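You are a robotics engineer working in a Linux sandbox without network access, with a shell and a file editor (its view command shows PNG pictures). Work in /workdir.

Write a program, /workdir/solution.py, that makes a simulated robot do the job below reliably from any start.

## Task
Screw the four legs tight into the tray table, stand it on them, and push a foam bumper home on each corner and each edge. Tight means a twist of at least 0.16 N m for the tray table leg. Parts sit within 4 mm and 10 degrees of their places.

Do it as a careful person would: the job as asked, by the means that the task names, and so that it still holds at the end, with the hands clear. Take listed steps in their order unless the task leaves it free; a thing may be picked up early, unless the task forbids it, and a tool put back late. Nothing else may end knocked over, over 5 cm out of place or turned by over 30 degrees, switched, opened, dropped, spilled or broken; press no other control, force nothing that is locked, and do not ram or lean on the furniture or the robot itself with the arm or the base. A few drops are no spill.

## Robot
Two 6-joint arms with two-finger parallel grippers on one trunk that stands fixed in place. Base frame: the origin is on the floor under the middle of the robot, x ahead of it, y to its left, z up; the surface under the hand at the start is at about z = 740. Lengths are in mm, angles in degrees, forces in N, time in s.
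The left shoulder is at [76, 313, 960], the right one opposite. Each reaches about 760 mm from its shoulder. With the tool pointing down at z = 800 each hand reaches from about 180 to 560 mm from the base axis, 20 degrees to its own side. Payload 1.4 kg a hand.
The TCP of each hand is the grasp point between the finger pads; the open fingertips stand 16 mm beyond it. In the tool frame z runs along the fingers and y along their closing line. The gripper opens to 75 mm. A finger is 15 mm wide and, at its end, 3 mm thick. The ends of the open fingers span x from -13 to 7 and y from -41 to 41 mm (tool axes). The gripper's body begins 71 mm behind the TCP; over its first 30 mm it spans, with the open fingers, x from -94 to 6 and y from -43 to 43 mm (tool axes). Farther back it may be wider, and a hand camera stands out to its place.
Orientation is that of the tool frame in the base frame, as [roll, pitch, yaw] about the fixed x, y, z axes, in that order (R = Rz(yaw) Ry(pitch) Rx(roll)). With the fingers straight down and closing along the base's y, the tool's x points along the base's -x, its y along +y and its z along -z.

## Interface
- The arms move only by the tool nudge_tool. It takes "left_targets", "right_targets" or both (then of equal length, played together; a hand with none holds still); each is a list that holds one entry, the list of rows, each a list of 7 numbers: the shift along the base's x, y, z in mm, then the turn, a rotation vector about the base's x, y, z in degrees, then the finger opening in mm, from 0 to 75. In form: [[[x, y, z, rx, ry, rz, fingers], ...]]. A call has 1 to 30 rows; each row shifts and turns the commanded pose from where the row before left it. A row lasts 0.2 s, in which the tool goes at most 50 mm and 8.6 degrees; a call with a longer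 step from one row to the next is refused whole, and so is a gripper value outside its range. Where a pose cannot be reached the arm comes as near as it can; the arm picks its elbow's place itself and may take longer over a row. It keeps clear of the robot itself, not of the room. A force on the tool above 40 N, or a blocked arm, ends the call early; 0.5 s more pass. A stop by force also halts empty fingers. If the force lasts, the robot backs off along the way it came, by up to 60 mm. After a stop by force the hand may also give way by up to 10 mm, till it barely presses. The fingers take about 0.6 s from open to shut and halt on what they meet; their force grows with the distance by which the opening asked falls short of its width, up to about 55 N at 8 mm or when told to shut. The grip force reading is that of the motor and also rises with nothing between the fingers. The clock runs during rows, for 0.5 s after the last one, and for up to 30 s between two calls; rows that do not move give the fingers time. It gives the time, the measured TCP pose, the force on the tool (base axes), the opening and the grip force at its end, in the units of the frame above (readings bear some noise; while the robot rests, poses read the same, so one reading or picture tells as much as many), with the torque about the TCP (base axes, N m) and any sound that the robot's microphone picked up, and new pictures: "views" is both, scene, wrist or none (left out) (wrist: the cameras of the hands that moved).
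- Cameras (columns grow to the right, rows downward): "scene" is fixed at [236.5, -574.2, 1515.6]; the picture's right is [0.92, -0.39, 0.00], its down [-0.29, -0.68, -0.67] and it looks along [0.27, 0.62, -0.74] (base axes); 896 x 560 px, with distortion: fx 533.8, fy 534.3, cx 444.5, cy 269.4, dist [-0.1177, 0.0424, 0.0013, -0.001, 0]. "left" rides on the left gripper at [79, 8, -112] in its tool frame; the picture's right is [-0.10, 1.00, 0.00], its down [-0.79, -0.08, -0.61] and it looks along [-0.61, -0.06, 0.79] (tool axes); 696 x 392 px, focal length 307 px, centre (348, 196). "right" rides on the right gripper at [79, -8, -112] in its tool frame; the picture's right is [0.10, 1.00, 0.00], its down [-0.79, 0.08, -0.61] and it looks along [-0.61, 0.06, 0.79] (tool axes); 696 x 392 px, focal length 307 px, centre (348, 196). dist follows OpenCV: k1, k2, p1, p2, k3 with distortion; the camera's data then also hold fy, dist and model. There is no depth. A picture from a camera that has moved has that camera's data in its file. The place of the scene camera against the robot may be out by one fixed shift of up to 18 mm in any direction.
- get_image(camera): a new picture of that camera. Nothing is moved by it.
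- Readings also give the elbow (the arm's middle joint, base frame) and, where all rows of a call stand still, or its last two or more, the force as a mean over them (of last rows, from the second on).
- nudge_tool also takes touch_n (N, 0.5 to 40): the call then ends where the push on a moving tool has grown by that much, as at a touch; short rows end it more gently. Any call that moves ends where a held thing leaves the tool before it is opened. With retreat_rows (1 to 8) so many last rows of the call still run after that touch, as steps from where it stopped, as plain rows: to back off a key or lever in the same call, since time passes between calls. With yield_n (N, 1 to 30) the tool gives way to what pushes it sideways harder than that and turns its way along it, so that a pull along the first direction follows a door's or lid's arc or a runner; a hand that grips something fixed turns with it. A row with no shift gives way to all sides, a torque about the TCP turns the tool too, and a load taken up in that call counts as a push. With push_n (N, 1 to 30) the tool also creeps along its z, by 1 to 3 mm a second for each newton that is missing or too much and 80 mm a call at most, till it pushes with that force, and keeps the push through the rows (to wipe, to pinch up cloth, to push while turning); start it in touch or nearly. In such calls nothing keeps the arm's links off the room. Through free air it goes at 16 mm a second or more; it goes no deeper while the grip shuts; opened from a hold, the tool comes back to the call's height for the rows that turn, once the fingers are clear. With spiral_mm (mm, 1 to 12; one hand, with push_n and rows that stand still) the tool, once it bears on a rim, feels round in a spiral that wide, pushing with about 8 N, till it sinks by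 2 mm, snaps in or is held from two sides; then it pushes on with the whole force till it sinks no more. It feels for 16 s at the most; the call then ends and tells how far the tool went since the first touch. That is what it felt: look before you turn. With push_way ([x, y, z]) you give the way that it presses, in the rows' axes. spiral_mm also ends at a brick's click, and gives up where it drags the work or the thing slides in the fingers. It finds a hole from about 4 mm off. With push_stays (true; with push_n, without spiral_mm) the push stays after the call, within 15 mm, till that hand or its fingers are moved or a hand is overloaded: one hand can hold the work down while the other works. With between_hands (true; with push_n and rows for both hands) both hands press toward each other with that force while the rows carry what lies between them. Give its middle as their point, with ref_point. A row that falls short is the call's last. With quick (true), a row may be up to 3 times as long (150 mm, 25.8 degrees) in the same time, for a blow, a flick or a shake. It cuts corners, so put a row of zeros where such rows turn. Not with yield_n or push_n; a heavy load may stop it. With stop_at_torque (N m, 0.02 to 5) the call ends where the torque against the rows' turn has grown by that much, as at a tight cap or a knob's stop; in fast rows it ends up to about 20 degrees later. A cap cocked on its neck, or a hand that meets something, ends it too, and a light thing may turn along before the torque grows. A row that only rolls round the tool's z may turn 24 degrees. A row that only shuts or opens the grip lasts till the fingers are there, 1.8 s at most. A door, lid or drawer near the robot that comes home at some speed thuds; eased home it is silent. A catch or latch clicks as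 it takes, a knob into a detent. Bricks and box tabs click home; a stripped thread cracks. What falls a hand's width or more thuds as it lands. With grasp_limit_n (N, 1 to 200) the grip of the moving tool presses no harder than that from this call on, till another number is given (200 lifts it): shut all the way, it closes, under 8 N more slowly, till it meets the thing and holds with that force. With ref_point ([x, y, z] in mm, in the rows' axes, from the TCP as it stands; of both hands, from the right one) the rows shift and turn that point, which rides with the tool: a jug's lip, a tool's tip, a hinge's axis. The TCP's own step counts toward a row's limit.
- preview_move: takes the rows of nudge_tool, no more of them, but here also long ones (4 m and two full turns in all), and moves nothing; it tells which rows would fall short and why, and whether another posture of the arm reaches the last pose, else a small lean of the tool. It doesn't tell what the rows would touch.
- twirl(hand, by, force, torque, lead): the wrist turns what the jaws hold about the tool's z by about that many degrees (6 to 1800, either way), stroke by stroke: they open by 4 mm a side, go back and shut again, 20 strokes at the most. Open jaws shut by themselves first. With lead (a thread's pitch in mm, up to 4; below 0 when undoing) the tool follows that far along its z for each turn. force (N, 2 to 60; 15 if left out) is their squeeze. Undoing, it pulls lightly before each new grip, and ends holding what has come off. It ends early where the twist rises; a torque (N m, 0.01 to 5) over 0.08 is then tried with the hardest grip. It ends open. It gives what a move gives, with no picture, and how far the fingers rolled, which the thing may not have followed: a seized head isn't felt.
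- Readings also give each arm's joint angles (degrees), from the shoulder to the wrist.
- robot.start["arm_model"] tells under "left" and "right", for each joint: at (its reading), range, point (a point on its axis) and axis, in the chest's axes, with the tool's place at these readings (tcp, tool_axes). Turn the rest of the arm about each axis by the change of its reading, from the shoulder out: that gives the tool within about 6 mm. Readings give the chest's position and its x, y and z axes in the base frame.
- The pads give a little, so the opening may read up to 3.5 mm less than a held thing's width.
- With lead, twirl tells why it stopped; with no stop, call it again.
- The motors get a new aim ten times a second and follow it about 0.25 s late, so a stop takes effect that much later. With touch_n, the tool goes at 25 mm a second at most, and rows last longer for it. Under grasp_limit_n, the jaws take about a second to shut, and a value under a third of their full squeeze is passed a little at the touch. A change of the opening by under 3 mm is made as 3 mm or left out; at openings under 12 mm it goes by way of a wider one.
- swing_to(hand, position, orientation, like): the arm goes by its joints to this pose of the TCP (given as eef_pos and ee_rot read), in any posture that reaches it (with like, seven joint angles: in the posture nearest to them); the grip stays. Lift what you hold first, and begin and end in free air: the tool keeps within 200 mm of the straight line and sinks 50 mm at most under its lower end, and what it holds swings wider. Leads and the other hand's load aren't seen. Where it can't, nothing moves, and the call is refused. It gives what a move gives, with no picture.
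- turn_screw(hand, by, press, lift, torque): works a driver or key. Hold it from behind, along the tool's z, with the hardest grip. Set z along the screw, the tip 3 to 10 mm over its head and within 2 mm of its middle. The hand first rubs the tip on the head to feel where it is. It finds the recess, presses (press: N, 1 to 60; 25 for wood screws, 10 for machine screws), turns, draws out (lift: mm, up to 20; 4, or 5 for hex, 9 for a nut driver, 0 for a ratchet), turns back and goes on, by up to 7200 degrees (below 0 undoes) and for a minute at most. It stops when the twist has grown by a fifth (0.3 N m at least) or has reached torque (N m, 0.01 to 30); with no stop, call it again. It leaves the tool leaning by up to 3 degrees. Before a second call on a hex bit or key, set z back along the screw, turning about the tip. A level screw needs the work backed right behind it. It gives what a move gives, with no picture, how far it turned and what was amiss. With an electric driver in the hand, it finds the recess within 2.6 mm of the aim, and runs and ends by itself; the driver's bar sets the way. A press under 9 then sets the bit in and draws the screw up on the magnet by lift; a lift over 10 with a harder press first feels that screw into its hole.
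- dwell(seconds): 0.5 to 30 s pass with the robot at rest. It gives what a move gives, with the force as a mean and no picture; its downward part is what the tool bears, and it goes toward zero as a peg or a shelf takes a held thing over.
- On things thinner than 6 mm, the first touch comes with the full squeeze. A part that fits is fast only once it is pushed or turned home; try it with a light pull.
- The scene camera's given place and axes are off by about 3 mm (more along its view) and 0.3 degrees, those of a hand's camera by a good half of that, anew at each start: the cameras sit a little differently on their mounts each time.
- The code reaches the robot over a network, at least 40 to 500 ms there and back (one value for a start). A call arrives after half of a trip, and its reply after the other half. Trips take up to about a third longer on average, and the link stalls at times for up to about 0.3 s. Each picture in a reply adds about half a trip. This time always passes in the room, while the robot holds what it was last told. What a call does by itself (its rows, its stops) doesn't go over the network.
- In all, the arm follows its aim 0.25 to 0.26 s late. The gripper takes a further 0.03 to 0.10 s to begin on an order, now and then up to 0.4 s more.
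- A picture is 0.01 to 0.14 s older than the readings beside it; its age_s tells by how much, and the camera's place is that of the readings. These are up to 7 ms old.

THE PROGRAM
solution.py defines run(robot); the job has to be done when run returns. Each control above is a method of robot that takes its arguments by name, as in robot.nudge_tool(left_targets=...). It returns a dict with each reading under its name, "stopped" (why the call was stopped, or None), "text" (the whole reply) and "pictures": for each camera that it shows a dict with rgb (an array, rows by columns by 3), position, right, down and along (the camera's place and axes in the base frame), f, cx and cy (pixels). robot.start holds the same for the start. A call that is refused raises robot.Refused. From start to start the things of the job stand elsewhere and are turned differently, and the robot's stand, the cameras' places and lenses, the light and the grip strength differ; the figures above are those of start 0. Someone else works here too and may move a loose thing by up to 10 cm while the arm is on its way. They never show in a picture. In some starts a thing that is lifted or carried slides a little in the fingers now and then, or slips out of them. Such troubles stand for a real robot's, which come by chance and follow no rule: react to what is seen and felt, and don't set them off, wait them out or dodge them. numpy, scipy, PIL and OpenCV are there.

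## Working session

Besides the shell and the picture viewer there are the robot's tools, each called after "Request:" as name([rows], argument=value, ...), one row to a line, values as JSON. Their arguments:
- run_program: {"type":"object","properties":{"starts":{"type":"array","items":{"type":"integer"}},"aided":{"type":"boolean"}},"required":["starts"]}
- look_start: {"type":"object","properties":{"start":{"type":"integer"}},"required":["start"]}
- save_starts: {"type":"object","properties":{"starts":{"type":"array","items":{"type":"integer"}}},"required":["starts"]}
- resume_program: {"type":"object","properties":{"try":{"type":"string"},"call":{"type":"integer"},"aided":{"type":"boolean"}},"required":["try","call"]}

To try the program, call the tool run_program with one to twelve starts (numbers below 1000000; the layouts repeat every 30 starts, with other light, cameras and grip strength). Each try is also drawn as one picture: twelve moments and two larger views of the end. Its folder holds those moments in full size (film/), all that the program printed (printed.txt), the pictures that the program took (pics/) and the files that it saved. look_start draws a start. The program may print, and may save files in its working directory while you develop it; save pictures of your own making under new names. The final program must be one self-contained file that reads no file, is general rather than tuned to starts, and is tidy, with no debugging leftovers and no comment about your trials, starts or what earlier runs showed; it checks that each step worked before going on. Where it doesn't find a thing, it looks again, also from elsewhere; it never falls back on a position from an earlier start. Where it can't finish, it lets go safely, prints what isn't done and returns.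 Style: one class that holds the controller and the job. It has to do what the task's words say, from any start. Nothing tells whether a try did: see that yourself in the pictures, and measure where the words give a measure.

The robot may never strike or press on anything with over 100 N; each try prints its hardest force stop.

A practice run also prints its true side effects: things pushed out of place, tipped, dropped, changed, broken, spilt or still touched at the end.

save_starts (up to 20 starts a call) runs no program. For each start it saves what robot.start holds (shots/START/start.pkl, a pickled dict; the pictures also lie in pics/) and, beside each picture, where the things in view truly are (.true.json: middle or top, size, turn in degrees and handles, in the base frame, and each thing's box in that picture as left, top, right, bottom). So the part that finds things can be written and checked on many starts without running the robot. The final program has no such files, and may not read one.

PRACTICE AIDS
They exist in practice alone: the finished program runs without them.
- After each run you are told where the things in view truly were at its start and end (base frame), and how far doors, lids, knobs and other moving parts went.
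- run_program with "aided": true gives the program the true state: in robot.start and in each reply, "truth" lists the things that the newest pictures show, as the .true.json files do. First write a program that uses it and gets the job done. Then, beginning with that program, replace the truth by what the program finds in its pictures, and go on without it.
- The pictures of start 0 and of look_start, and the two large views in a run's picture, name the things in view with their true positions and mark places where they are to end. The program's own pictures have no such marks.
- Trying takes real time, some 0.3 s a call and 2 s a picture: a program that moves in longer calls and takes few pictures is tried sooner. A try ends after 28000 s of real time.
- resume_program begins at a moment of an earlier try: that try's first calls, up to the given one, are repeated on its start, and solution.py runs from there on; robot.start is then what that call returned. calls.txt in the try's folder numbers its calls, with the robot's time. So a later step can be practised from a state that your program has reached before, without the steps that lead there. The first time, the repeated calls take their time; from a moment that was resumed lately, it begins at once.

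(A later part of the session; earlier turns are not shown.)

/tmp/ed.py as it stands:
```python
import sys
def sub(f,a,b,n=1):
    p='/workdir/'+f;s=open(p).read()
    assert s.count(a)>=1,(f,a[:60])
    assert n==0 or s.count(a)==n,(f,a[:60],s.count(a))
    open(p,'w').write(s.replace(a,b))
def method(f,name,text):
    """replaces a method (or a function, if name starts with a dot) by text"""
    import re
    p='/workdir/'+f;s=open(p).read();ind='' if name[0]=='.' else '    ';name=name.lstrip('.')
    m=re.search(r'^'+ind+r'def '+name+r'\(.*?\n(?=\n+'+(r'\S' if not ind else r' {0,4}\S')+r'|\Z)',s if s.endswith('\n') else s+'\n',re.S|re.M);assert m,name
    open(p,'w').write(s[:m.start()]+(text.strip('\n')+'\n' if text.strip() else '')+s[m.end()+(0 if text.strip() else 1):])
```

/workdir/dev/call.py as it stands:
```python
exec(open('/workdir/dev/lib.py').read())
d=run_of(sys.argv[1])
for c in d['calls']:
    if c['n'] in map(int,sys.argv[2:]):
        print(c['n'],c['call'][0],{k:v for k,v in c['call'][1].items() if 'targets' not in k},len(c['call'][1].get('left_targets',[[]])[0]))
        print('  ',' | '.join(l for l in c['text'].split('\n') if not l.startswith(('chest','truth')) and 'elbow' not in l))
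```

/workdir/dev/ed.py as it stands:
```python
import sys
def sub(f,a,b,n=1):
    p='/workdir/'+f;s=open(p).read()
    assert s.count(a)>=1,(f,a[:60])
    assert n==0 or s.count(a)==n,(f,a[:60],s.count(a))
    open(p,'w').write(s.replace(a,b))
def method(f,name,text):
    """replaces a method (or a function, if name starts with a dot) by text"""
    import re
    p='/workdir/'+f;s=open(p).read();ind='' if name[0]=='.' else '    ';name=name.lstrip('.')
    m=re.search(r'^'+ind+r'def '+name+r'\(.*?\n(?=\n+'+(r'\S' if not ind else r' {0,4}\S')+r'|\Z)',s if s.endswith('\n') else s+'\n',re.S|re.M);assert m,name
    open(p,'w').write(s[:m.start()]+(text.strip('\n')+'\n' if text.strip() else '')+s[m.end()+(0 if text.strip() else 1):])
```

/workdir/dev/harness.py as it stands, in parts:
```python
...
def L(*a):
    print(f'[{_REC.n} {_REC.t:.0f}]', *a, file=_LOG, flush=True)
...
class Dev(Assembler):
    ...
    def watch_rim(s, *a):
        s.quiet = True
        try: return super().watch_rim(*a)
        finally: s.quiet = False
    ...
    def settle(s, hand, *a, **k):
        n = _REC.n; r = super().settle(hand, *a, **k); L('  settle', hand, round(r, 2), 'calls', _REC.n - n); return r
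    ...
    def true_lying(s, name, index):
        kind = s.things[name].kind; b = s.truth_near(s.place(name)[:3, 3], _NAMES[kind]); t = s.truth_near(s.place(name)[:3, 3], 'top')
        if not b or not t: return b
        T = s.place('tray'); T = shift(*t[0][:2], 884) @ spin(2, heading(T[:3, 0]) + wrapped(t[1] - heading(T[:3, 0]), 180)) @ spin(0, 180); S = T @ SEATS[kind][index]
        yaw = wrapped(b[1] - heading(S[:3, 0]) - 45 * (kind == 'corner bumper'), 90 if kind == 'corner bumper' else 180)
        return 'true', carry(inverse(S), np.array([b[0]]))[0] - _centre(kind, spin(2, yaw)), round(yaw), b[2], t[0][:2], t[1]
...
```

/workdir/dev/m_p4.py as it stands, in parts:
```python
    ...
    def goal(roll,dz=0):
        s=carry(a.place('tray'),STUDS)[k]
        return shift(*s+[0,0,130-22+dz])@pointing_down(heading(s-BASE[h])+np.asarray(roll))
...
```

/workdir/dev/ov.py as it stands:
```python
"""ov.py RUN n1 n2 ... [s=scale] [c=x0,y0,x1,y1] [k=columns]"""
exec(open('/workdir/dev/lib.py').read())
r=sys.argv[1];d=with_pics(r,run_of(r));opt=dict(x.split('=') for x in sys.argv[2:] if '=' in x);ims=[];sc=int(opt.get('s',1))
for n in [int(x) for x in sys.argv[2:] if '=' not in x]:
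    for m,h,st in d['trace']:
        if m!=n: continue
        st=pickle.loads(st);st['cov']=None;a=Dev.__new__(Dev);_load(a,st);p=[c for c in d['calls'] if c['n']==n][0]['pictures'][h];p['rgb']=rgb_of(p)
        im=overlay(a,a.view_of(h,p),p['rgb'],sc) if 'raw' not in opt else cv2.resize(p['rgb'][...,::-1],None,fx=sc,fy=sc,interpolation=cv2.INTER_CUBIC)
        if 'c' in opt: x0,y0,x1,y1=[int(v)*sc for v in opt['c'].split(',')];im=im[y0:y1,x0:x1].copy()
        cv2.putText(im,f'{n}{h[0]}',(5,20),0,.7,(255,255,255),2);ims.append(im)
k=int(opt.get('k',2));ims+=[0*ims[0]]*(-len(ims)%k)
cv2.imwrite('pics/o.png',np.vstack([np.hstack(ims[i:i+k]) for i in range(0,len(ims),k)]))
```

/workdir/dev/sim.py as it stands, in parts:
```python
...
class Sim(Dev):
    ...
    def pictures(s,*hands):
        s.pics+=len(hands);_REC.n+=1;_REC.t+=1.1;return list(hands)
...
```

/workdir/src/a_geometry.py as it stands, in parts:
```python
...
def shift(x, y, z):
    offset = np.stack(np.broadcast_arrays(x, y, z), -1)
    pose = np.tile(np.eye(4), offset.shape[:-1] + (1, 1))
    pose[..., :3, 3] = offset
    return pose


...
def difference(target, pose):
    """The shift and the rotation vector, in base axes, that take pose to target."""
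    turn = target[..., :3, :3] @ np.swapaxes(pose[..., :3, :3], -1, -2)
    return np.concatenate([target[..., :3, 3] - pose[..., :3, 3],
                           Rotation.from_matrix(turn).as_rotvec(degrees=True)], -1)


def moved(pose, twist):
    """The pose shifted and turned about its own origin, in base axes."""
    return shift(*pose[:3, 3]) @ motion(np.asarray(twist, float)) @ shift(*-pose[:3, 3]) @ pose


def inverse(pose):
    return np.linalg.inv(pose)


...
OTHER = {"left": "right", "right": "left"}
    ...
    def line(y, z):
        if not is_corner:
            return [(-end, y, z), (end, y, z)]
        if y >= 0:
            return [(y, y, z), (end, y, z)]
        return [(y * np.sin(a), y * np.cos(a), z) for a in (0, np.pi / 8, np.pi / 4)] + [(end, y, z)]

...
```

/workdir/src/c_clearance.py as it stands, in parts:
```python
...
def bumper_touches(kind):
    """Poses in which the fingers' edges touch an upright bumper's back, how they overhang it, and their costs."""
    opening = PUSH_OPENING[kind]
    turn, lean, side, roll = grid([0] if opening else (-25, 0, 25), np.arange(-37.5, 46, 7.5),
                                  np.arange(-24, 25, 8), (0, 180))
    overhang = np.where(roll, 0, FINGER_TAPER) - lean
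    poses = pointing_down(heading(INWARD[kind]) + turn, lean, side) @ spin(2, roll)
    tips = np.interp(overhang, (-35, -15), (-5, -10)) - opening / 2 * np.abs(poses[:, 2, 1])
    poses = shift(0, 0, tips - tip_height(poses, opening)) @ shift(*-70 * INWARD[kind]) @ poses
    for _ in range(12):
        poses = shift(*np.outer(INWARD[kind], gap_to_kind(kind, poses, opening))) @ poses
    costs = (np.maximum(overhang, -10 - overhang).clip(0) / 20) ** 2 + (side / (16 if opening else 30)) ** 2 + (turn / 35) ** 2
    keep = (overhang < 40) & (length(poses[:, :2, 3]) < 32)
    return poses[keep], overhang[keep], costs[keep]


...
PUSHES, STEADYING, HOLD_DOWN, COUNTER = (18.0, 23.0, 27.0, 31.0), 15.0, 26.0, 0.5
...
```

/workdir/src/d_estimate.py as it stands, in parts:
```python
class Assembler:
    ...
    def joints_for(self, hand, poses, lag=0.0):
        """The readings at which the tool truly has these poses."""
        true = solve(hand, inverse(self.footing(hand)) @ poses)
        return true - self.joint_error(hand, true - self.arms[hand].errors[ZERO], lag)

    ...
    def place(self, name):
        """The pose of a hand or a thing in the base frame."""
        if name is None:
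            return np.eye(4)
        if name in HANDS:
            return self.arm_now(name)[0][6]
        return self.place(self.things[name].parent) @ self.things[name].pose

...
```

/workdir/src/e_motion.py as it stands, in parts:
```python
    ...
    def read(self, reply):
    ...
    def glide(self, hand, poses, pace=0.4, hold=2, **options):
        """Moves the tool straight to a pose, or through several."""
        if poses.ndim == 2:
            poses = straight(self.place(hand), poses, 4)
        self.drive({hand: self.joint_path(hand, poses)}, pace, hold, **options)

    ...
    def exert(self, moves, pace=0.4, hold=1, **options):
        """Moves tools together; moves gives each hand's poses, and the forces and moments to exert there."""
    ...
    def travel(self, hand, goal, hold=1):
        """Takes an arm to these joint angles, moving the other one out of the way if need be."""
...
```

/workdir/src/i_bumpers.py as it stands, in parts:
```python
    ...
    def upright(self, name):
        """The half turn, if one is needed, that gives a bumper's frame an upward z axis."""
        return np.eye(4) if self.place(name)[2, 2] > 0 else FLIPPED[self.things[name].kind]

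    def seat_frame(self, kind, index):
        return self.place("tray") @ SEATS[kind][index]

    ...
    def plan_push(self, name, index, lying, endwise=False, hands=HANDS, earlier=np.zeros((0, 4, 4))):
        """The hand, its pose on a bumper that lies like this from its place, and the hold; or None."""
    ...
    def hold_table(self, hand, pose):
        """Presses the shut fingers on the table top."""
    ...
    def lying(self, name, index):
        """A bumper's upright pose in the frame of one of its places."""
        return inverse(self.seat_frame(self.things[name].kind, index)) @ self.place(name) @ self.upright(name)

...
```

```bash
cd /workdir; cat src/f_handling.py; cat dev/harness.py; cat dev/m_b5.py; cat dev/m_x.py
```

```text
    def in_sight(self, hand, cameras, points, opening):
        """Which points the hand's camera has in its picture, beside the fingers, from each of these poses."""
        mask = gripper_mask(hand, opening, self.arms[hand].size)
        mask[:12] = mask[:, :20] = mask[:, -20:] = True
        return sample(mask.astype(np.uint8), project(self.arms[hand], cameras, points), smooth=False, border=1) == 0

    def viewpoint(self, hand, points, ignore, away=170, facing=None, unlike=None):
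        """Joint angles from which the hand's camera sees these points well, and their cost."""
        arm, middle, count = self.arms[hand], points.mean(0), 5000
        spots = middle + self.random.uniform((-260, -260, 30), (200, 260, 280), (count, 3))
        yaw, lean, side, roll = self.random.uniform((-25, -5, -30, -110), (25, 60, 30, 110), (count, 4)).T
        poses = shift(*spots.T) @ pointing_down(heading(spots - BASE[hand]) + yaw, lean, side) @ spin(2, roll)
        joints, costs = self.rate(hand, poses[:, None])
        joints, costs, cameras = (part[np.isfinite(costs)] for part in (joints[:, 0], costs, poses @ arm.lens))
        shown = self.in_sight(hand, cameras, points, arm.opening)
        eyes = cameras[:, :3, 3]
        costs = costs / 4 + np.abs(length(eyes - middle) - away) / 60 + np.abs(joints - arm.joints).max(1) / 60
        if facing is not None:
            costs += 8 * np.maximum(0.72 - unit(eyes - middle) @ facing, 0)
        if unlike is not None:
            costs += 8 * np.maximum(unit(eyes - middle) @ unit(unlike - middle) - 0.75, 0)
        best = np.argsort(costs - 12 * shown.mean(1))[:80]
        if not len(best):
            return None, np.inf
        spheres = self.spheres_of([name for name in self.things if name not in ignore])
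        sight = points - eyes[best, None]
        offsets = spheres[:, :3] - eyes[best, None]
        along = np.clip(unit(sight) @ np.swapaxes(offsets, 1, 2), 0, length(sight)[..., None] - 8)
        misses = length(offsets[:, None] - along[..., None] * unit(sight)[:, :, None]) - spheres[:, 3] + 3
        costs = costs[best] + 12 * (1 - (shown[best] & (misses.min(2) > 0)).mean(1))
        costs[self.arm_clearance(hand, joints[best], arm.opening, other=False) < 28] = np.inf
        return joints[best[np.argmin(costs)]], costs.min()

    def look_at(self, points, ignore, hands=HANDS, **wishes):
        """Looks at some points with whichever free hand sees them best."""
        options = {hand: self.viewpoint(hand, points, ignore, **wishes)
                   for hand in hands if not self.arms[hand].held}
        hand = min(options, key=lambda hand: options[hand][1])
        if not np.isfinite(options[hand][1]):
            raise RuntimeError("no place to look from")
        self.travel(hand, options[hand][0], hold=2)
        return self.look(hand)

    def inspect(self, name, **wishes):
        """Looks at a thing; tells whether it is where it was believed to be."""
        points = carry(self.place(name), SHAPES[self.things[name].kind].probes[:14])
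        return self.is_seen(name, self.look_at(points, [name] + self.riders(name), **wishes))

    def is_seen(self, name, support):
        return name in support and support[name].share > 0.62 and support[name].worst > 0.45

    def find(self, name):
        """Looks for a thing that isn't where it was: near its last place, then all over the desk."""
        last, views = self.place(name)[:3, 3] * [1, 1, 0] + BOARD_TOP * Z, self.views[-1:]
        self.put(name, shift(*last - 100 * Z), np.ones(6))
        self.things[name].lost = True
        board = self.place("board")[:3, 3]
        spots = [last, last] + sorted((board + [x, y, 0] for x in (-80, 150) for y in (330, 0, -330)),
                                      key=lambda spot: length(spot - last))
        for spot in spots:
            eye = self.camera(views[-1].hand)[:3, 3] if views else None
            self.look_at(spot + block((-110, 0, 110), (-110, 0, 110), [15]), [name], away=300, unlike=eye)
            views.append(self.views[-1])
            if len(views) > 1 and self.search(name, views) and self.inspect(name):
                return
        self.things[name].lost = True
        raise RuntimeError(f"the {name} was not found")

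    def confirm(self, name, **wishes):
        """Makes sure of where a thing is."""
        if self.things[name].lost or not self.inspect(name, **wishes) and not self.inspect(name):
            self.find(name)

    # ---------------------------------------------------------------------------------- handling

    def resting_places(self, name, rests, room):
        """Poses in which a thing could be put down on the board or the tray, with room round it."""
        kind, board = SHAPES[self.things[name].kind], self.place("board")
        spots = carry(board, block(np.arange(-150, 151, 25), np.arange(-400, 401, 25), [50]))
        spots[:, 2] = self.ground(spots)
        poses = (shift(*spots.T)[:, None] @ rests).reshape(-1, 4, 4)
        spheres = placed_spheres(poses, kind.spheres[::2])
        rim = (spheres[:, :, None, :3] + 26 * block((-1, 1), (-1, 1), [0])).reshape(len(poses), -1, 3)
        is_level = np.abs(self.ground(rim * [1, 1, 0] + 999 * Z) - spots[:, 2:].repeat(len(rests), 0)) < 1
        studs = np.c_[carry(self.place("tray"), STUDS), np.full(4, 8)]
        gaps = np.minimum(self.clearance(spheres, [name, "tray"], floor=False), between(spheres, studs))
        return poses[is_level.all(1) & (gaps > room)]

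    def off_the_ground(self, name, grasps, opening):
        """How far each grasp has to be drawn back for the hand to stay off the ground."""
        poses = self.place(name) @ grasps
        spheres = placed_spheres(poses, hand_spheres(opening))
        lowest = (spheres[..., 2] - spheres[..., 3] - self.ground(spheres[..., :3])).min(-1)
        return np.maximum(2.6 - lowest, 0) / np.maximum(-poses[:, 2, 2], 0.05)

    def plan_move(self, name, hands, grasps, costs, opening, targets, target_costs):
        """The best hand, grasp and target for moving a thing, or None."""
        best, least = None, np.inf
        for hand in hands if len(targets) else ():
            variety = self.random.uniform(0, 8, len(grasps))
            picks = self.feasible(hand, (self.place(name) @ grasps)[:, None] @ WITHDRAWING, costs + variety,
                                  opening, [name], margin=1.5, enough=250) - variety
            fine = np.flatnonzero(np.isfinite(picks))
            if not len(fine):
                continue
            grasp, target = self.random.choice(fine, 30000), self.random.integers(len(targets), size=30000)
            poses = targets[target] @ grasps[grasp]
            poses = np.concatenate([poses[:, None] @ WITHDRAWING, shift(0, 0, 30) @ poses[:, None]], 1)
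            totals = self.feasible(hand, poses, picks[grasp] + target_costs[target], opening, [name], 1.5)
            i = np.argmin(totals)
            if totals[i] < least:
                least = totals[i]
                best = SimpleNamespace(hand=hand, grasp=grasps[grasp[i]], target=targets[target[i]], cost=least)
        return best

    def reach(self, hand, name, grasp, opening, back=WITHDRAWING[1]):
        """Brings the open fingers round a thing; the grasp is given in the thing's frame."""
        self.arms[hand].opening = opening
        before = self.place(name) @ grasp
        self.travel(hand, self.joints_for(hand, before @ back), hold=2)
        support = self.look(hand)
        if name in support and support[name].share < 0.45 and self.things[name].seat is None:
            self.things[name].lost = True
        if self.things[name].lost:
            raise RuntimeError(f"the {name} is not where it was")
        pose = self.place(name) @ grasp
        miss = difference(pose, before)
        if length(miss[:3]) > 9 or length(miss[3:]) > 10:
            raise RuntimeError(f"the {name} has moved")
        self.glide(hand, straight(pose @ back, pose, 4), 0.5)

    def clasp(self, hand, name, width, squeeze=200):
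        """Shuts the fingers on a thing that is this wide."""
        give = 18 if name in BUMPERS else 5
        if not -give < self.grip(hand, 0, grasp_limit_n=squeeze) - width < 3:
            self.release(hand, width + 20)
            self.loosen(name, (6, 6, 1, 2, 2, 6))
            raise RuntimeError(f"the {hand} hand missed the {name}")
        self.arms[hand].held = name

    def pick_up(self, hand, name, grasp, opening, width, squeeze=200):
        """Grips a thing and lifts it."""
        self.reach(hand, name, grasp, opening)
        self.clasp(hand, name, width, squeeze)
        self.attach(name, hand)
        self.loosen(name, (0.7, 3, 0.7, 4, 1, 4), self.place(hand))
        self.constrain(name, hand, self.place(hand), difference(np.eye(4), self.things[name].pose @ grasp),
                       [np.inf, 0.3, np.inf, 0.3, np.inf, 0.3])
        self.glide(hand, shift(0, 0, 35) @ self.place(hand), 0.5)

    def holding(self, hand, pose):
        """The pose of the tool that gives the thing in it this pose."""
        return pose @ inverse(self.things[self.arms[hand].held].pose)

    def check_hold(self, hand):
        """Looks at what the hand holds, which may have slid in the fingers."""
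        name = self.arms[hand].held
        self.loosen(name, (0.5, 0.1, 0.5, 0.1, 0.7, 0.1), self.place(hand))
        self.look(hand)
        if self.arms[hand].width < 3:
            raise RuntimeError(f"the {name} slipped out of the fingers")

    def set_down(self, hand, target, opening):
        """Puts down what the hand holds."""
        name = self.arms[hand].held
        self.travel(hand, self.joints_for(hand, self.holding(hand, shift(0, 0, 25) @ target)), hold=2)
        if name in LEGS:
            self.check_hold(hand)
        self.glide(hand, self.holding(hand, shift(0, 0, np.array([12, 5, 0, -2.5])) @ target), 0.3)
        self.attach(name, None)
        self.loosen(name, (1.5, 1.5, 2, 3, 3, 3))
        self.release(hand, opening)
        if abs(target[2, 2]) > 0.99:
            self.stands_upright(name)
        else:
            self.touches_ground(name)

    def release(self, hand, opening, back=WITHDRAWING[1]):
        """Opens the fingers and draws them back."""
        self.arms[hand].held = None
        self.glide(hand, self.place(hand) @ back, 0.7, hold=0, fingers=(opening, None))



# ---- development harness
import pickle as _pickle, time as _time, traceback as _tb, signal as _signal, base64 as _b64, zlib as _zlib
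np.set_printoptions(precision=1, suppress=True, linewidth=200)
_LOG = open('log.txt', 'w')
def L(*a):
    print(f'[{_REC.n} {_REC.t:.0f}]', *a, file=_LOG, flush=True)
class _Rec:
    def __init__(s, robot, n=0):
        s.r = robot; s.n = n; s.t = 0; s.Refused = robot.Refused; s.start = robot.start; s.calls = []; s.truth = None; s.t0 = _time.time()
    def __getattr__(s, name):
        def call(**k):
            if s.n > MAX_CALLS or _time.time() - s.t0 > MAX_WALL: raise SystemExit('too long')
            try: d = getattr(s.r, name)(**k)
            except s.Refused as e:
                L('REFUSED', name, e); raise
            s.n += 1; s.t = d.get('time', s.t)
            if d.get('pictures'): s.truth = d.get('truth')
            e = {a: b for a, b in d.items() if a != 'pictures'}; e['n'] = s.n; e['call'] = (name, k)
            e['pictures'] = {c: {a: b for a, b in p.items() if a != 'rgb'} for c, p in d.get('pictures', {}).items()}
            s.calls.append(e)
            if d.get('stopped'): L('STOPPED', d['stopped'])
            for line in d.get('text', '').split('\n'):
                if any(w in line.lower() for w in ('sound', 'heard', 'click', 'thud', 'crack')): L('SOUND', line)
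            return d
        return call
def _state(a):
    return dict(cov=a.cov, arms={h: dict(vars(x)) for h, x in a.arms.items()}, things={n: dict(vars(x)) for n, x in a.things.items()},
                extra={k: v for k, v in vars(a).items() if k not in ('cov', 'arms', 'things', 'robot', 'views', 'reply', 'trace', 'marks')})
def _load(a, st):
    a.cov = st['cov']; a.arms = {h: SimpleNamespace(**x) for h, x in st['arms'].items()}
    a.things = {n: SimpleNamespace(**x) for n, x in st['things'].items()}; a.done = set(); a.pushes, a.firmness, a.snaps = dict.fromkeys(BUMPERS, 0), dict.fromkeys(BUMPERS, 0), 0; vars(a).update(st['extra'])
def _short(n): return n[0] + n[1] + n[-1]
_NAMES = {'tray': 'tray table top', 'leg': 'tray table leg', 'corner bumper': 'corner bumper', 'long bumper': 'long edge bumper', 'short bumper': 'short edge bumper'}
def _centre(kind, M):
    return carry(M, np.array([{'tray': (0, 0, 8), 'leg': (0, 0, 0), 'corner bumper': (12.9, 12.9, 0)}.get(kind, (0, 4, 0))], float))[0]
class Dev(Assembler):
    def __init__(s, robot):
        super().__init__(robot); s.trace = []; s.marks = {}
    def errs(s, names=None):
        out = {}
        if not _REC.truth: return out
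        for n in names or s.things:
            k = s.things[n].kind; T = [t for t in _REC.truth if t['name'] == _NAMES.get(k)]
            if T:
                B = [t for t in _REC.truth if 'board' in t['name']]; c = _centre(k, s.place(n))
                if B: b = s.place('board'); c = carry(inverse(b), c[None])[0] + [*B[0]['centre'][:2], 746]
                t = min(T, key=lambda t: length(c - t['centre'])); out[_short(n)] = (c - t['centre'], t['yaw'], t['tilt'])
        return out
    def watch_rim(s, *a):
        s.quiet = True
        try: return super().watch_rim(*a)
        finally: s.quiet = False
    def absorb(s, view):
        H = s.place(view.hand); sup = super().absorb(view); d = difference(s.place(view.hand), H)
        if not getattr(s, 'quiet', 0): L('  look', view.hand, 'innov', round(length(d[:3]), 1), round(length(d[3:]), 2), ' '.join(f'{_short(n)}:{x.pixels:.0f}/{x.share:.2f}/{x.worst:.2f}' + '!' * s.things[n].lost for n, x in sup.items() if x.pixels > 30 and (x.worst < .6 or s.things[n].parent in HANDS)),
          *[f'{k}{e}' for k, e in s.errs([n for n in sup if s.things[n].parent in HANDS] or ['board']).items()])
        st = _state(s); st.pop('cov'); s.trace.append((_REC.n, view.hand, _pickle.dumps(st)))
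        return sup
    def search(s, name, views, *a, **k):
        r = super().search(name, views, *a, **k)
        L('  search', name, r, *([s.place(name)[:3, 3], s.place(name)[:3, 2].round(1), heading(s.place(name)[:3, 0]).round(0)] if r else [])); return r
    def note(s, name, score, ev, sup):
        L('    cand', name, round(float(score), 2), round(ev), s.place(name)[:3, 3], s.place(name)[:3, 2], s.place(name)[:3, 1], ' '.join(f'{x.pixels:.0f}/{x.share:.2f}' for x in sup))
    def settle(s, hand, *a, **k):
        n = _REC.n; r = super().settle(hand, *a, **k); L('  settle', hand, round(r, 2), 'calls', _REC.n - n); return r
    def grip(s, hand, opening, **k):
        r = super().grip(hand, opening, **k); L('  grip', hand, round(opening, 1), '->', r, s.reply[hand + '_finger_force']); return r
    def plan_move(s, name, *a, **k):
        r = super().plan_move(name, *a, **k)
        L('  plan', name, *([r.hand, round(r.cost, 1), 'slant', round(np.arccos(-r.grasp[2, 2]) / RAD), 'at', r.grasp[:3, 3], 'to', r.target[:3, 3], r.target[:3, 2]] if r else [None])); return r
    def twist_felt(s, hand):
        r = super().twist_felt(hand); L('  twist', r, 'lag', s.arms[hand].lag, s.truth_near(s.place(hand)[:3, 3])); return r
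    def bore(s, name, index):
        r = super().bore(name, index); L('  bore', r, s.truth_near(s.place(name)[:3, 3])); return r
    def truth_near(s, p, word='leg'):
        T = [t for t in getattr(s, 'reply', {}).get('truth') or [] if isinstance(t, dict) and word in t['name']]
        return min([(t['centre'], t['yaw'], t['tilt']) for t in T], key=lambda t: length(p - t[0])) if T else ''
    def true_lying(s, name, index):
        kind = s.things[name].kind; b = s.truth_near(s.place(name)[:3, 3], _NAMES[kind]); t = s.truth_near(s.place(name)[:3, 3], 'top')
        if not b or not t: return b
        T = s.place('tray'); T = shift(*t[0][:2], 884) @ spin(2, heading(T[:3, 0]) + wrapped(t[1] - heading(T[:3, 0]), 180)) @ spin(0, 180); S = T @ SEATS[kind][index]
        yaw = wrapped(b[1] - heading(S[:3, 0]) - 45 * (kind == 'corner bumper'), 90 if kind == 'corner bumper' else 180)
        return 'true', carry(inverse(S), np.array([b[0]]))[0] - _centre(kind, spin(2, yaw)), round(yaw), b[2], t[0][:2], t[1]
    def mark(s, tag):
        L('MARK', tag); s.marks[_REC.n] = _pickle.dumps(_state(s))
    def show(s, tag, hand):
        d = s.reply; arm = s.arms[hand]
        L(tag, hand, 'p', s.place(hand)[:3, 3], 'q', arm.joints, 'lag', arm.lag, 'F', d[hand + '_ft_force'], d[hand + '_ft_torque'], 'w', arm.width)
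def _traced(name):
    def method(s, *a, **k):
        s.mark(name + ' ' + ' '.join(str(x) for x in a if isinstance(x, (str, int)))); t = _time.process_time()
        try: return getattr(Assembler, name)(s, *a, **k)
        except RuntimeError as e:
            L('FAILED', name, e); raise
    setattr(Dev, name, method)
for _n in ('find','stand_up','set_on_stud','screw_in','tighten','shift_tray','drag','pick_up','set_down','turn_over','tip_onto_edge','tip_onto_feet','rake','fit_bumper','push_home','spin_table','recover'):
    if hasattr(Assembler, _n): _traced(_n)
MAX_CALLS, MAX_WALL, RESUME = 4000, 3600, None
def run(robot):
    global _REC
    def stop(*a): raise SystemExit('watchdog')
    try: _signal.signal(_signal.SIGVTALRM, stop); _signal.setitimer(_signal.ITIMER_VIRTUAL, 2400, 5)
    except Exception: pass
    _REC = _Rec(robot, RESUME[0] if RESUME else 0)
    if RESUME:
        a = Dev.__new__(Dev); a.robot = _REC; a.views = []; a.trace = []; a.marks = {}; _load(a, _pickle.loads(_zlib.decompress(_b64.b64decode(RESUME[1]))))
    else: a = Dev(_REC)
    try: main(a)
    except BaseException:
        L(_tb.format_exc()); print(_tb.format_exc()[-700:])
    a.mark('end')
    _pickle.dump(dict(calls=_REC.calls, trace=a.trace, marks=a.marks, start={k: v for k, v in robot.start.items()}), open('trace.pkl', 'wb'))
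    print('calls', _REC.n, 'time', _REC.t, 'cpu', round(_time.process_time()), 'wall', round(_time.time() - _REC.t0))
def _pf(s, names, index):
    r = Assembler.plan_fitting(s, names, index); seat = s.seat_frame(s.things[names[0]].kind, index)
    L('  fitting', index, seat[:2, 3], *([r.name, r.hand, round(r.cost, 1), 'at', r.entry.grasp[:3, 3], r.entry.grasp[:3, 2], 'q', s.joints_for(r.hand, seat @ r.entry.poses[-1] @ r.entry.grasp).round(), 'hold', (s.place('tray') @ r.hold)[:3, 3].round()] if r else [None])); return r
Dev.plan_fitting = _pf
def _pp(s, name, index, pose, *a, **k):
    r = Assembler.plan_push(s, name, index, pose, *a, **k)
    if not k or not r: L('  pushing', name, index, *([r.hand, round(r.cost, 1), 'at', r.touch[:3, 3], r.touch[:3, 2], 'slant', round(r.slant, 2), 'q', s.joints_for(r.hand, s.seat_frame(s.things[name].kind, index) @ r.touch).round(), 'hold', (s.place('tray') @ r.hold)[:3, 3].round()] if r else [None]))
    return r
Dev.plan_push = _pp
def main(a):
    for i in range(12):
        if a.done>=set(BUMPERS): break
        a.mark('step');a.next_bumper_step()
        if max(a.pushes[n] for n in EDGES if n not in a.done)>=4: break
    L('tray',a.place('tray')[:3,3],heading(a.place('tray')[:3,0]),a.done)
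def main(a):
    a.pushes['short bumper 1']=1;a.push_home('short bumper 1')
```

```bash
cd /workdir; ./lg.sh 046 | grep -v " look " | cut -c1-230 | tail -40; ls runs/046*/ runs/046*/film; cat lg.sh
```

```text
[401 1264] entered right p [525.8  13.9 890.6] q [ 30.   59.8  35.3  62.8 -20.4 -39.4] lag [-2.6 -1.2  0.7  6.2  4.9 -1.1] F [5.6, 10.0, 1.5] [-0.16, 0.06, -0.05] w 29.2
[402 1265]    off [ -1.9 -23.8  -0.6  -3.5   0.  -11.5] ('true', array([ -2.5, -23. ,   0. ]), -12, 91, [387.0, -12.0], -91.0) 29.2
[402 1265]    miss [ 1.2  1.6 -2.3]
[404 1270] MARK step
[404 1270] MARK push_home long bumper 1
[404 1270]   pushing long bumper 1 0 right 2.9 at [-37.7 -21.6   6.6] [ 0.3 -0.2 -0.9] slant 0.05 q [24. 49. 55. 54. -7. 28.] hold [375. -16. 904.]
[407 1277]    rim [1.5, 1.2, 1.3] [ -4.5 -20.1   0.6  -0.4   0.8 -12.1] ('true', array([ -2.5, -23. ,   0. ]), -12, 91, [387.0, -12.0], -91.0)
[409 1282]   settle right 0.27 calls 1
[410 1288] SOUND heard: snap
[410 1288] pushed [-14.5  -4.1  -0.8 -18.    0.3  -1. ] right p [522.6 -57.2 888.4] q [23.4 48.5 56.1 53.7 -5.8 27.1] lag [ 0.1 -1.8 -1.  -1.  -0.5  0.4] F [0.4, 0.0, -0.5] [-0.04, 0.06, 0.0] w 0.0
[412 1292]    rim [1.8] [ 0.2  1.5  0.6 -2.   0.   0.1] ('true', array([-0.1,  1. ,  0. ]), 0, 90, [387.0, -12.0], -91.0)
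[413 1295] MARK step
[413 1295]   fitting 1 [268.4  -5. ] None
[413 1295]   plan long bumper 2 None
[413 1295]   fitting 0 [384.6 159.1] None
[413 1295]   fitting 1 [ 382.1 -170.9] short bumper 1 right 2.4 at [-33.8   4.    6.3] [ 0.1  0.  -1. ] q [ 19.  12. 110.  49.   2.   4.] hold [402.  39. 905.]
[413 1295] MARK fit_bumper 
[413 1295] MARK pick_up right short bumper 1 12
[417 1307]   grip right 0 -> 22.0 7.7
[425 1330]    off [ -0.4 -36.6   8.6  -9.2   0.6  -0.3] ('true', array([ -2.6, -36.1,   8. ]), 0, 81, [387.0, -12.0], -91.0) 19.8
[427 1336]   grip right 0 -> 29.2 42.3
[428 1337]    off [ -2.5 -32.9   8.7 -10.2   0.5   0.4] ('true', array([ -3.6, -33.1,   8. ]), 0, 81, [386.0, -12.0], -91.0) 29.2
[428 1337] MARK entry
[430 1349] entered right p [ 347.6 -199.4  889. ] q [ 17.9  11.6 111.5  47.7   0.    3.3] lag [ -1.    1.2  -3.4 -11.7   1.4   0.4] F [-11.6, -1.1, 1.8] [-0.01, 0.27, 0.2] w 29.2
[431 1350]    off [ -1.4 -20.   -0.5   0.4  -0.1  18.5] ('true', array([ -2.6, -20.9,   0. ]), 18, 91, [387.0, -12.0], -91.0) 29.2
[431 1350]    miss [-7.7  1.9 -0.2]
[433 1355] MARK step
[433 1355] MARK push_home short bumper 1
[433 1355]   pushing short bumper 1 1 right 1.7 at [ 15.9 -22.    5.6] [ 0.   0.3 -1. ] slant 0.0 q [  3.  17. 109.  52. -13.  97.] hold [406.  40. 906.]
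[436 1363]    rim [1.5, 1.6, 1.8] [ -0.9 -20.1   0.1   0.5  -0.1  19. ] ('true', array([ -2.6, -20.9,  -1. ]), 18, 92, [387.0, -12.0], -91.0)
[437 1366]   settle right 0.13 calls 0
[438 1372] pushed [ 4.4 14.4 -0.1  0.1 18.  -0.1] right p [ 401.7 -154.7  908.6] q [  4.7  18.4 107.8  51.1 -23.4  96.6] lag [-2.2  0.7  1.1  1.  10.6 -0.2] F [-0.1, 7.1, 5.8] [0.05, -0.02, 0.05] w 0.0
[440 1375]    rim [0.0, 0.1, 0.3, 0.4, 0.4, 0.1, 0.3, 0.3, 0.3, 0.6] [ -0.9 -20.1   0.    0.   -0.   19. ] ('true', array([-12.1, -27.9,  -1. ]), 24, 92, [387.0, -12.0], -91.0)
[443 1387]    rim [0.8, 0.1, 0.2, 0.2, 0.2, 0.3, 0.2, 0.1, 0.3] [ -0.9 -20.1  -0.    0.   -0.   19. ] ('true', array([-11.1, -27.9,  -1. ]), 24, 92, [386.0, -12.0], -91.0)
[443 1387] FAILED push_home the short bumper 1 has come off the rim
[443 1387] Traceback (most recent call last):
    raise RuntimeError(f"the {name} has come off the rim")
RuntimeError: the short bumper 1 has come off the rim

[443 1387] MARK end
runs/046_start22/:
calls.txt
film
film.png
log.txt
pics
printed.txt
solution.py
trace.pkl

runs/046_start22/film:
00_1209s.png
01_1209s.png
02_1276s.png
03_1276s.png
04_1276s.png
05_1276s.png
06_1343s.png
07_1343s.png
08_1343s.png
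09_1343s.png
10_1387s.png
11_1387s.png
#!/bin/bash
# lg.sh RUN [from] : condensed log
cat /workdir/runs/$1*/log.txt | grep -v -E "^ +(File|return|~|\^|self|a\.|try)" | cut -c1-${W:-230}
```

```bash
cd /workdir; python3 dev/ov.py 046_start22 431 436 440 443 c=2 2>&1 | tail -3; python3 dev/call.py 046_start22 437 438 | cut -c1-260 | head -70
```

```text
    if 'c' in opt: x0,y0,x1,y1=[int(v)*sc for v in opt['c'].split(',')];im=im[y0:y1,x0:x1].copy()
                   ^^^^^^^^^^^
ValueError: not enough values to unpack (expected 4, got 1)
437 nudge_tool {} 0
   time: 1365.7 | left_eef_pos: [400.7, 19.7, 912.7] | left_ee_rot: [-159.1, 12.9, 175.8] | left_ft_force: [1.6, 0.9, 18.4] | left_ft_torque: [-0.01, 0.09, 0.0] | left_grip_width: 0.0 | left_finger_force: 0.0 | left_joint angles: [32.1, 27.8, 0.0, 87.5, 43.6, 
438 nudge_tool {} 28
   time: 1372.2 | left_eef_pos: [402.1, 21.2, 914.7] | left_ee_rot: [-159.1, 13.1, 175.9] | left_ft_force: [0.5, -2.0, 11.5] | left_ft_torque: [-0.09, 0.09, -0.01] | left_grip_width: 0.0 | left_finger_force: 0.1 | left_joint angles: [31.9, 27.6, 0.0, 87.3, 43.
```

View /workdir/pics/o.png

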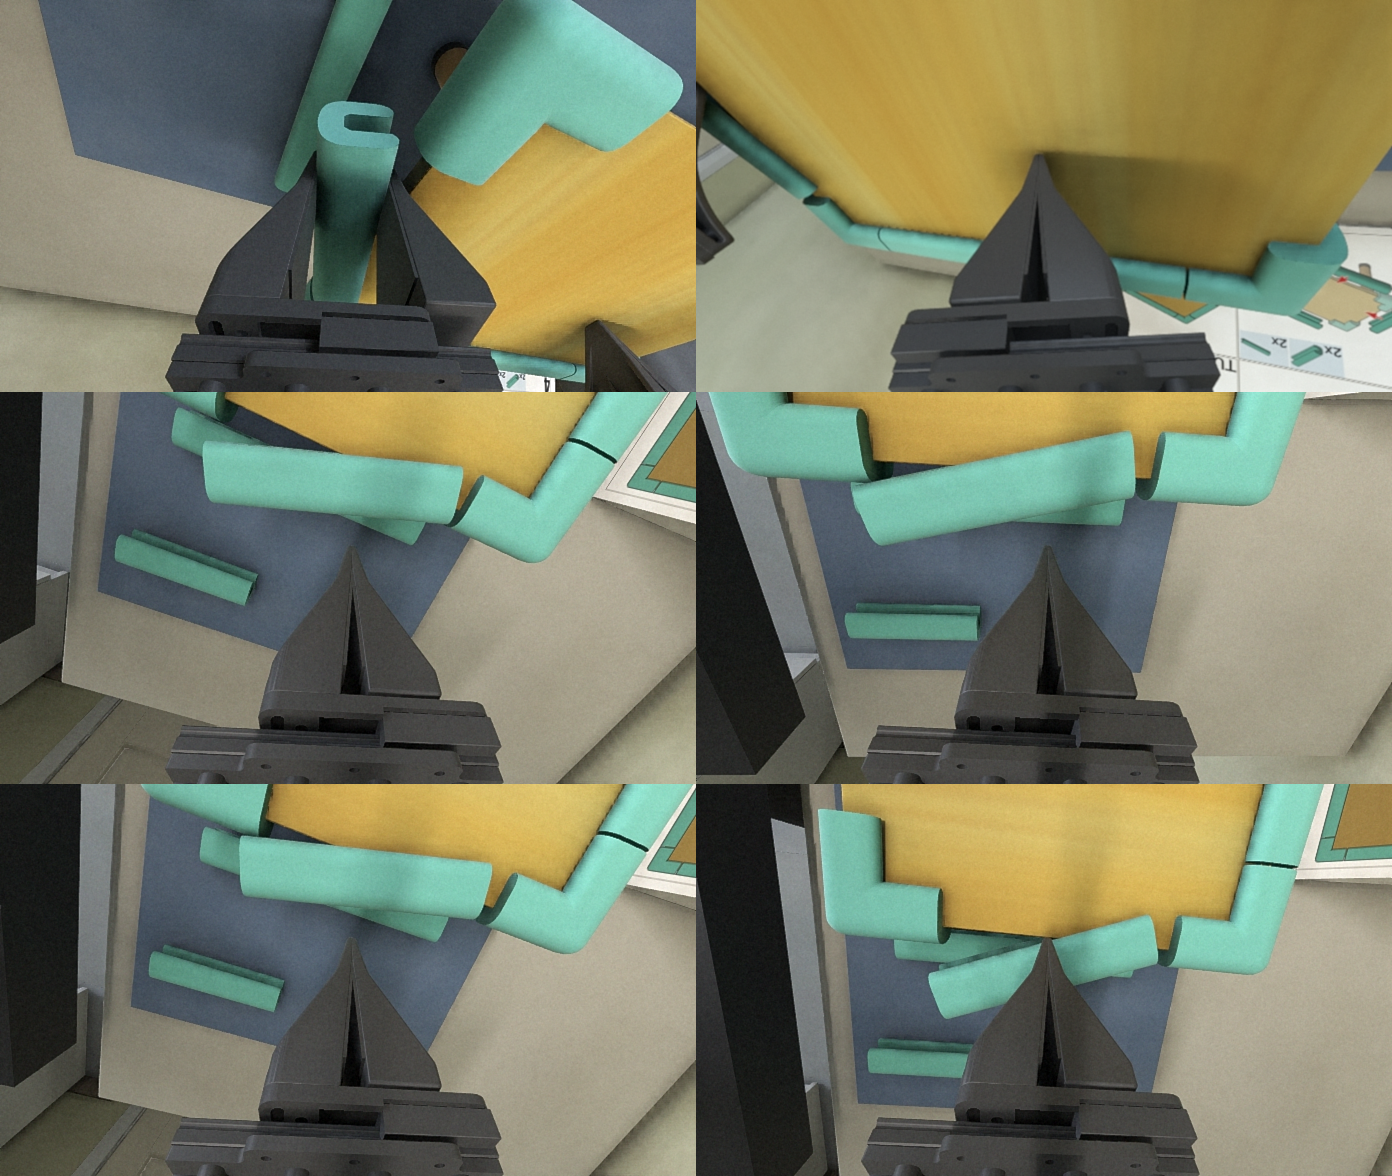

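```bash
cd /workdir; python3 dev/ov.py 046_start22 431 436 440 443 raw=1 2>&1 | tail -3; cat dev/ov.py | head -40; cat dev/call.py
```

```text
"""ov.py RUN n1 n2 ... [s=scale] [c=x0,y0,x1,y1] [k=columns]"""
exec(open('/workdir/dev/lib.py').read())
r=sys.argv[1];d=with_pics(r,run_of(r));opt=dict(x.split('=') for x in sys.argv[2:] if '=' in x);ims=[];sc=int(opt.get('s',1))
for n in [int(x) for x in sys.argv[2:] if '=' not in x]:
    for m,h,st in d['trace']:
        if m!=n: continue
        st=pickle.loads(st);st['cov']=None;a=Dev.__new__(Dev);_load(a,st);p=[c for c in d['calls'] if c['n']==n][0]['pictures'][h];p['rgb']=rgb_of(p)
        im=overlay(a,a.view_of(h,p),p['rgb'],sc) if 'raw' not in opt else cv2.resize(p['rgb'][...,::-1],None,fx=sc,fy=sc,interpolation=cv2.INTER_CUBIC)
        if 'c' in opt: x0,y0,x1,y1=[int(v)*sc for v in opt['c'].split(',')];im=im[y0:y1,x0:x1].copy()
        cv2.putText(im,f'{n}{h[0]}',(5,20),0,.7,(255,255,255),2);ims.append(im)
k=int(opt.get('k',2));ims+=[0*ims[0]]*(-len(ims)%k)
cv2.imwrite('pics/o.png',np.vstack([np.hstack(ims[i:i+k]) for i in range(0,len(ims),k)]))
exec(open('/workdir/dev/lib.py').read())
d=run_of(sys.argv[1])
for c in d['calls']:
    if c['n'] in map(int,sys.argv[2:]):
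        print(c['n'],c['call'][0],{k:v for k,v in c['call'][1].items() if 'targets' not in k},len(c['call'][1].get('left_targets',[[]])[0]))
        print('  ',' | '.join(l for l in c['text'].split('\n') if not l.startswith(('chest','truth')) and 'elbow' not in l))
```

View /workdir/pics/o.png

```text
read_image /workdir/pics/o.png failed: ret.returncode=1, ret.stderr=b'convert: the picture is 1392x4704 pixels; each side may be at most 4096\n'
```

```bash
cd /workdir; sed -i 's/^    for m,h,st in d\[.trace.\]:/    for m,h,st in {(m,h):(m,h,st) for m,h,st in d["trace"]}.values():/' dev/ov.py; python3 dev/ov.py 046_start22 431 436 440 443 raw=1 2>&1 | tail -3
```

```text
(no output)
```

View /workdir/pics/o.png

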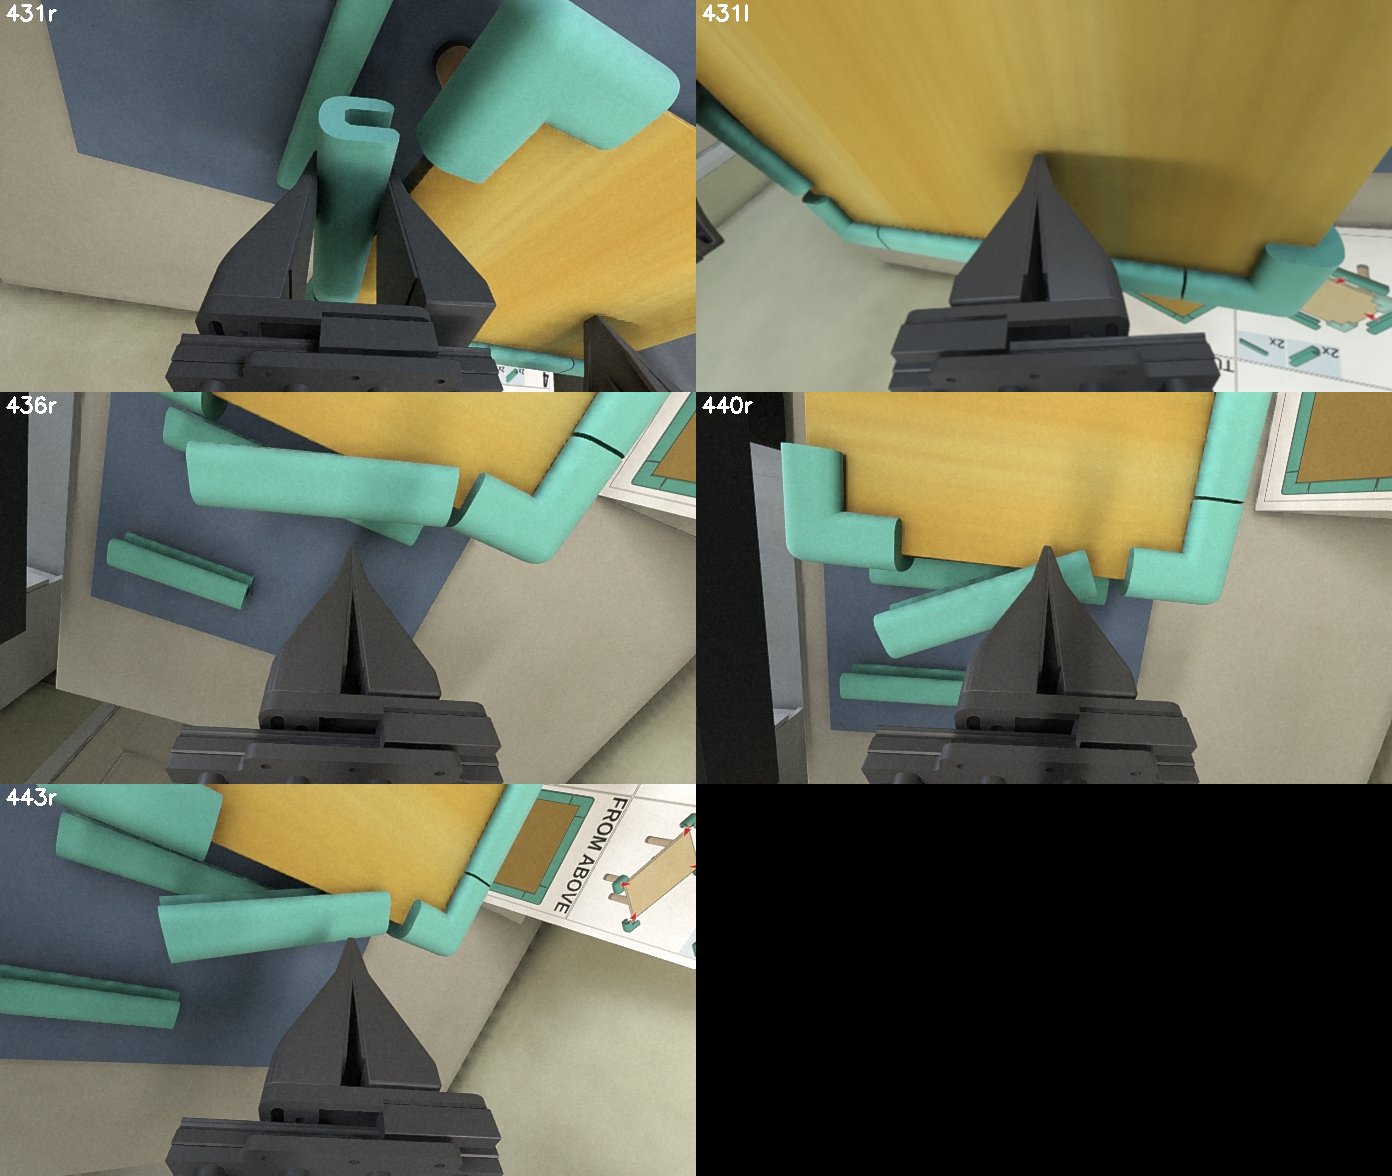

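```bash
cd /workdir; cat > dev/m_y.py <<'EOF'
def main(a):
    name='short bumper 1'; thing=a.things[name]; upright=a.upright(name); kind,index=thing.kind,thing.seat
    plan=a.plan_push(name,index,a.lying(name,index)); hand,other,line=plan.hand,OTHER[plan.hand],plan.line
    def behind(back, up=0): return a.place(name) @ upright @ shift(*up * Z - back * line.inward) @ plan.touch
    a.arms[hand].opening=0.0
    a.travel(hand,a.joints_for(hand,behind(8,35)),hold=2); a.hold_table(other,plan.hold)
    a.watch_rim(hand,name,[a.lying(name,index)])
    a.glide(hand,behind(8)); a.settle(hand,behind(8),(4,4,2.5,3,3,3),1)
    seat=a.seat_frame(kind,index); start,goal=behind(0),seat@line.goal@plan.touch
    way=seat[:3,:3]@line.sliding-plan.slant*Z
    for share,f in [(0,0),(0,2),(.3,3),(.6,4),(1,5),(1,7),(1,10),(1,13),(1,16),(1,19),(1,0)]:
        pose=moved(start,difference(goal,start)*share)
        a.exert({hand:(pose[None],f*way[None]),other:(a.place(other)[None],(-COUNTER*f*way*[1,1,0]-(15+f/2)*Z)[None])},0.7,2,may_stop=True,least=2)
        a.pictures(hand)
        L('step',share,f,'tool',(inverse(seat)@a.place(hand))[:3,3],(inverse(seat)@a.place(hand))[:3,2].round(2),'want',(inverse(seat)@pose)[:3,3],'lag',a.arms[hand].lag,a.reply[hand+'_ft_force'],a.true_lying(name,index)[:4])
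EOF
python3 - <<'EOF'
exec(open('/workdir/dev/ed.py').read())
sub('src/c_clearance.py',"tips = np.interp(overhang, (-35, -15), (-5, -10))","tips = np.interp(overhang, (-35, -15), (-5, -10 if opening else -22))")
EOF
python3 dev/sim.py m_y 046_start22:433 2>&1 | tail -15 | cut -c1-200; python3 build.py m_y 046_start22 433; grep -n "FOAM_\|TRAY_HALF =" src/a_geometry.py | head
```

```text
== 046_start22:433 calls 29 pics 12 t 47 cpu 1
2590 lines
207:BOARD_HALF, TRAY_HALF = np.array([175.0, 420.0]), np.array([165.0, 115.0, 6.0])
210:FOAM_BACK, FOAM_LIP, FOAM_WIDTH, FOAM_HALF, FOAM_OPENING = 11.0, 19.0, 30.0, 16.0, 46.0
312:    across, tall, wide = (-FOAM_BACK, FOAM_LIP), (-FOAM_HALF, FOAM_HALF), (-LEG_RADIUS, LEG_RADIUS)
313:    flat, on_back = shift(0, 0, FOAM_HALF), shift(0, 0, FOAM_BACK) @ spin(0, 90)
318:                             [flat, on_back, shift(0, 0, FOAM_LIP) @ spin(0, -90)])
322:        [solid((-FOAM_BACK, 49), across, tall), solid(across, (-FOAM_BACK, 49), tall)],
```

Request:
resume_program(try="046_start22", call=433, aided=true)

```text
start 22: the program ran to its end; ended at 1403 s after 26 calls; force stops 0; side effects: tray top is still touched; picture: runs/047_start22/film.png
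truly, at the start (base frame, mm): tray table top middle [360.0, 10.0, 760.0], turned -90.0 degrees; tray table leg middle [498.0, 287.0, 761.0], turned 95.0 degrees; tray table leg middle [468.0, 377.0, 761.0], turned -96.0 degrees; tray table leg middle [446.0, 215.0, 811.0], turned 16.0 degrees; tray table leg middle [507.0, 191.0, 762.0], turned -177.0 degrees; corner bumper middle [321.0, 244.0, 762.0], turned 45.0 degrees; corner bumper middle [321.0, 344.0, 762.0], turned 45.0 degrees; corner bumper middle [231.0, 244.0, 762.0], turned 45.0 degrees; corner bumper middle [231.0, 344.0, 762.0], turned 45.0 degrees; long edge bumper middle [360.0, -211.0, 762.0], turned 0.0 degrees; short edge bumper middle [280.0, -336.0, 762.0], turned 0.0 degrees; long edge bumper middle [360.0, -273.0, 762.0], turned 0.0 degrees; short edge bumper middle [440.0, -336.0, 762.0], turned 0.0 degrees; work board middle [360.0, 10.0, 743.0], turned -90.0 degrees; tray table leaflet middle [710.0, 101.0, 873.0], turned -87.0 degrees
truly, at the end (base frame, mm): tray table top middle [387.0, -10.0, 876.0], turned -90.0 degrees; tray table leg middle [455.0, 107.0, 811.0], turned -73.0 degrees; tray table leg middle [321.0, 108.0, 811.0], turned 106.0 degrees; tray table leg middle [319.0, -126.0, 811.0], turned -53.0 degrees; corner bumper middle [489.0, 141.0, 884.0], turned 135.0 degrees; corner bumper middle [284.0, -160.0, 884.0], turned -45.0 degrees; corner bumper middle [487.0, -162.0, 884.0], turned 45.0 degrees; corner bumper middle [287.0, 142.0, 884.0], turned -135.0 degrees; long edge bumper middle [359.0, -209.0, 762.0], turned 0.0 degrees; short edge bumper middle [279.0, -334.0, 762.0], turned 0.0 degrees; long edge bumper middle [497.0, -11.0, 884.0], turned 90.0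 degrees; short edge bumper middle [380.0, -185.0, 884.0], turned 13.0 degrees; work board middle [359.0, 11.0, 743.0], turned -90.0 degrees; tray table leaflet middle [710.0, 101.0, 873.0], turned -87.0 degrees
calls 459 time 1402.8 cpu 2 wall 75
```

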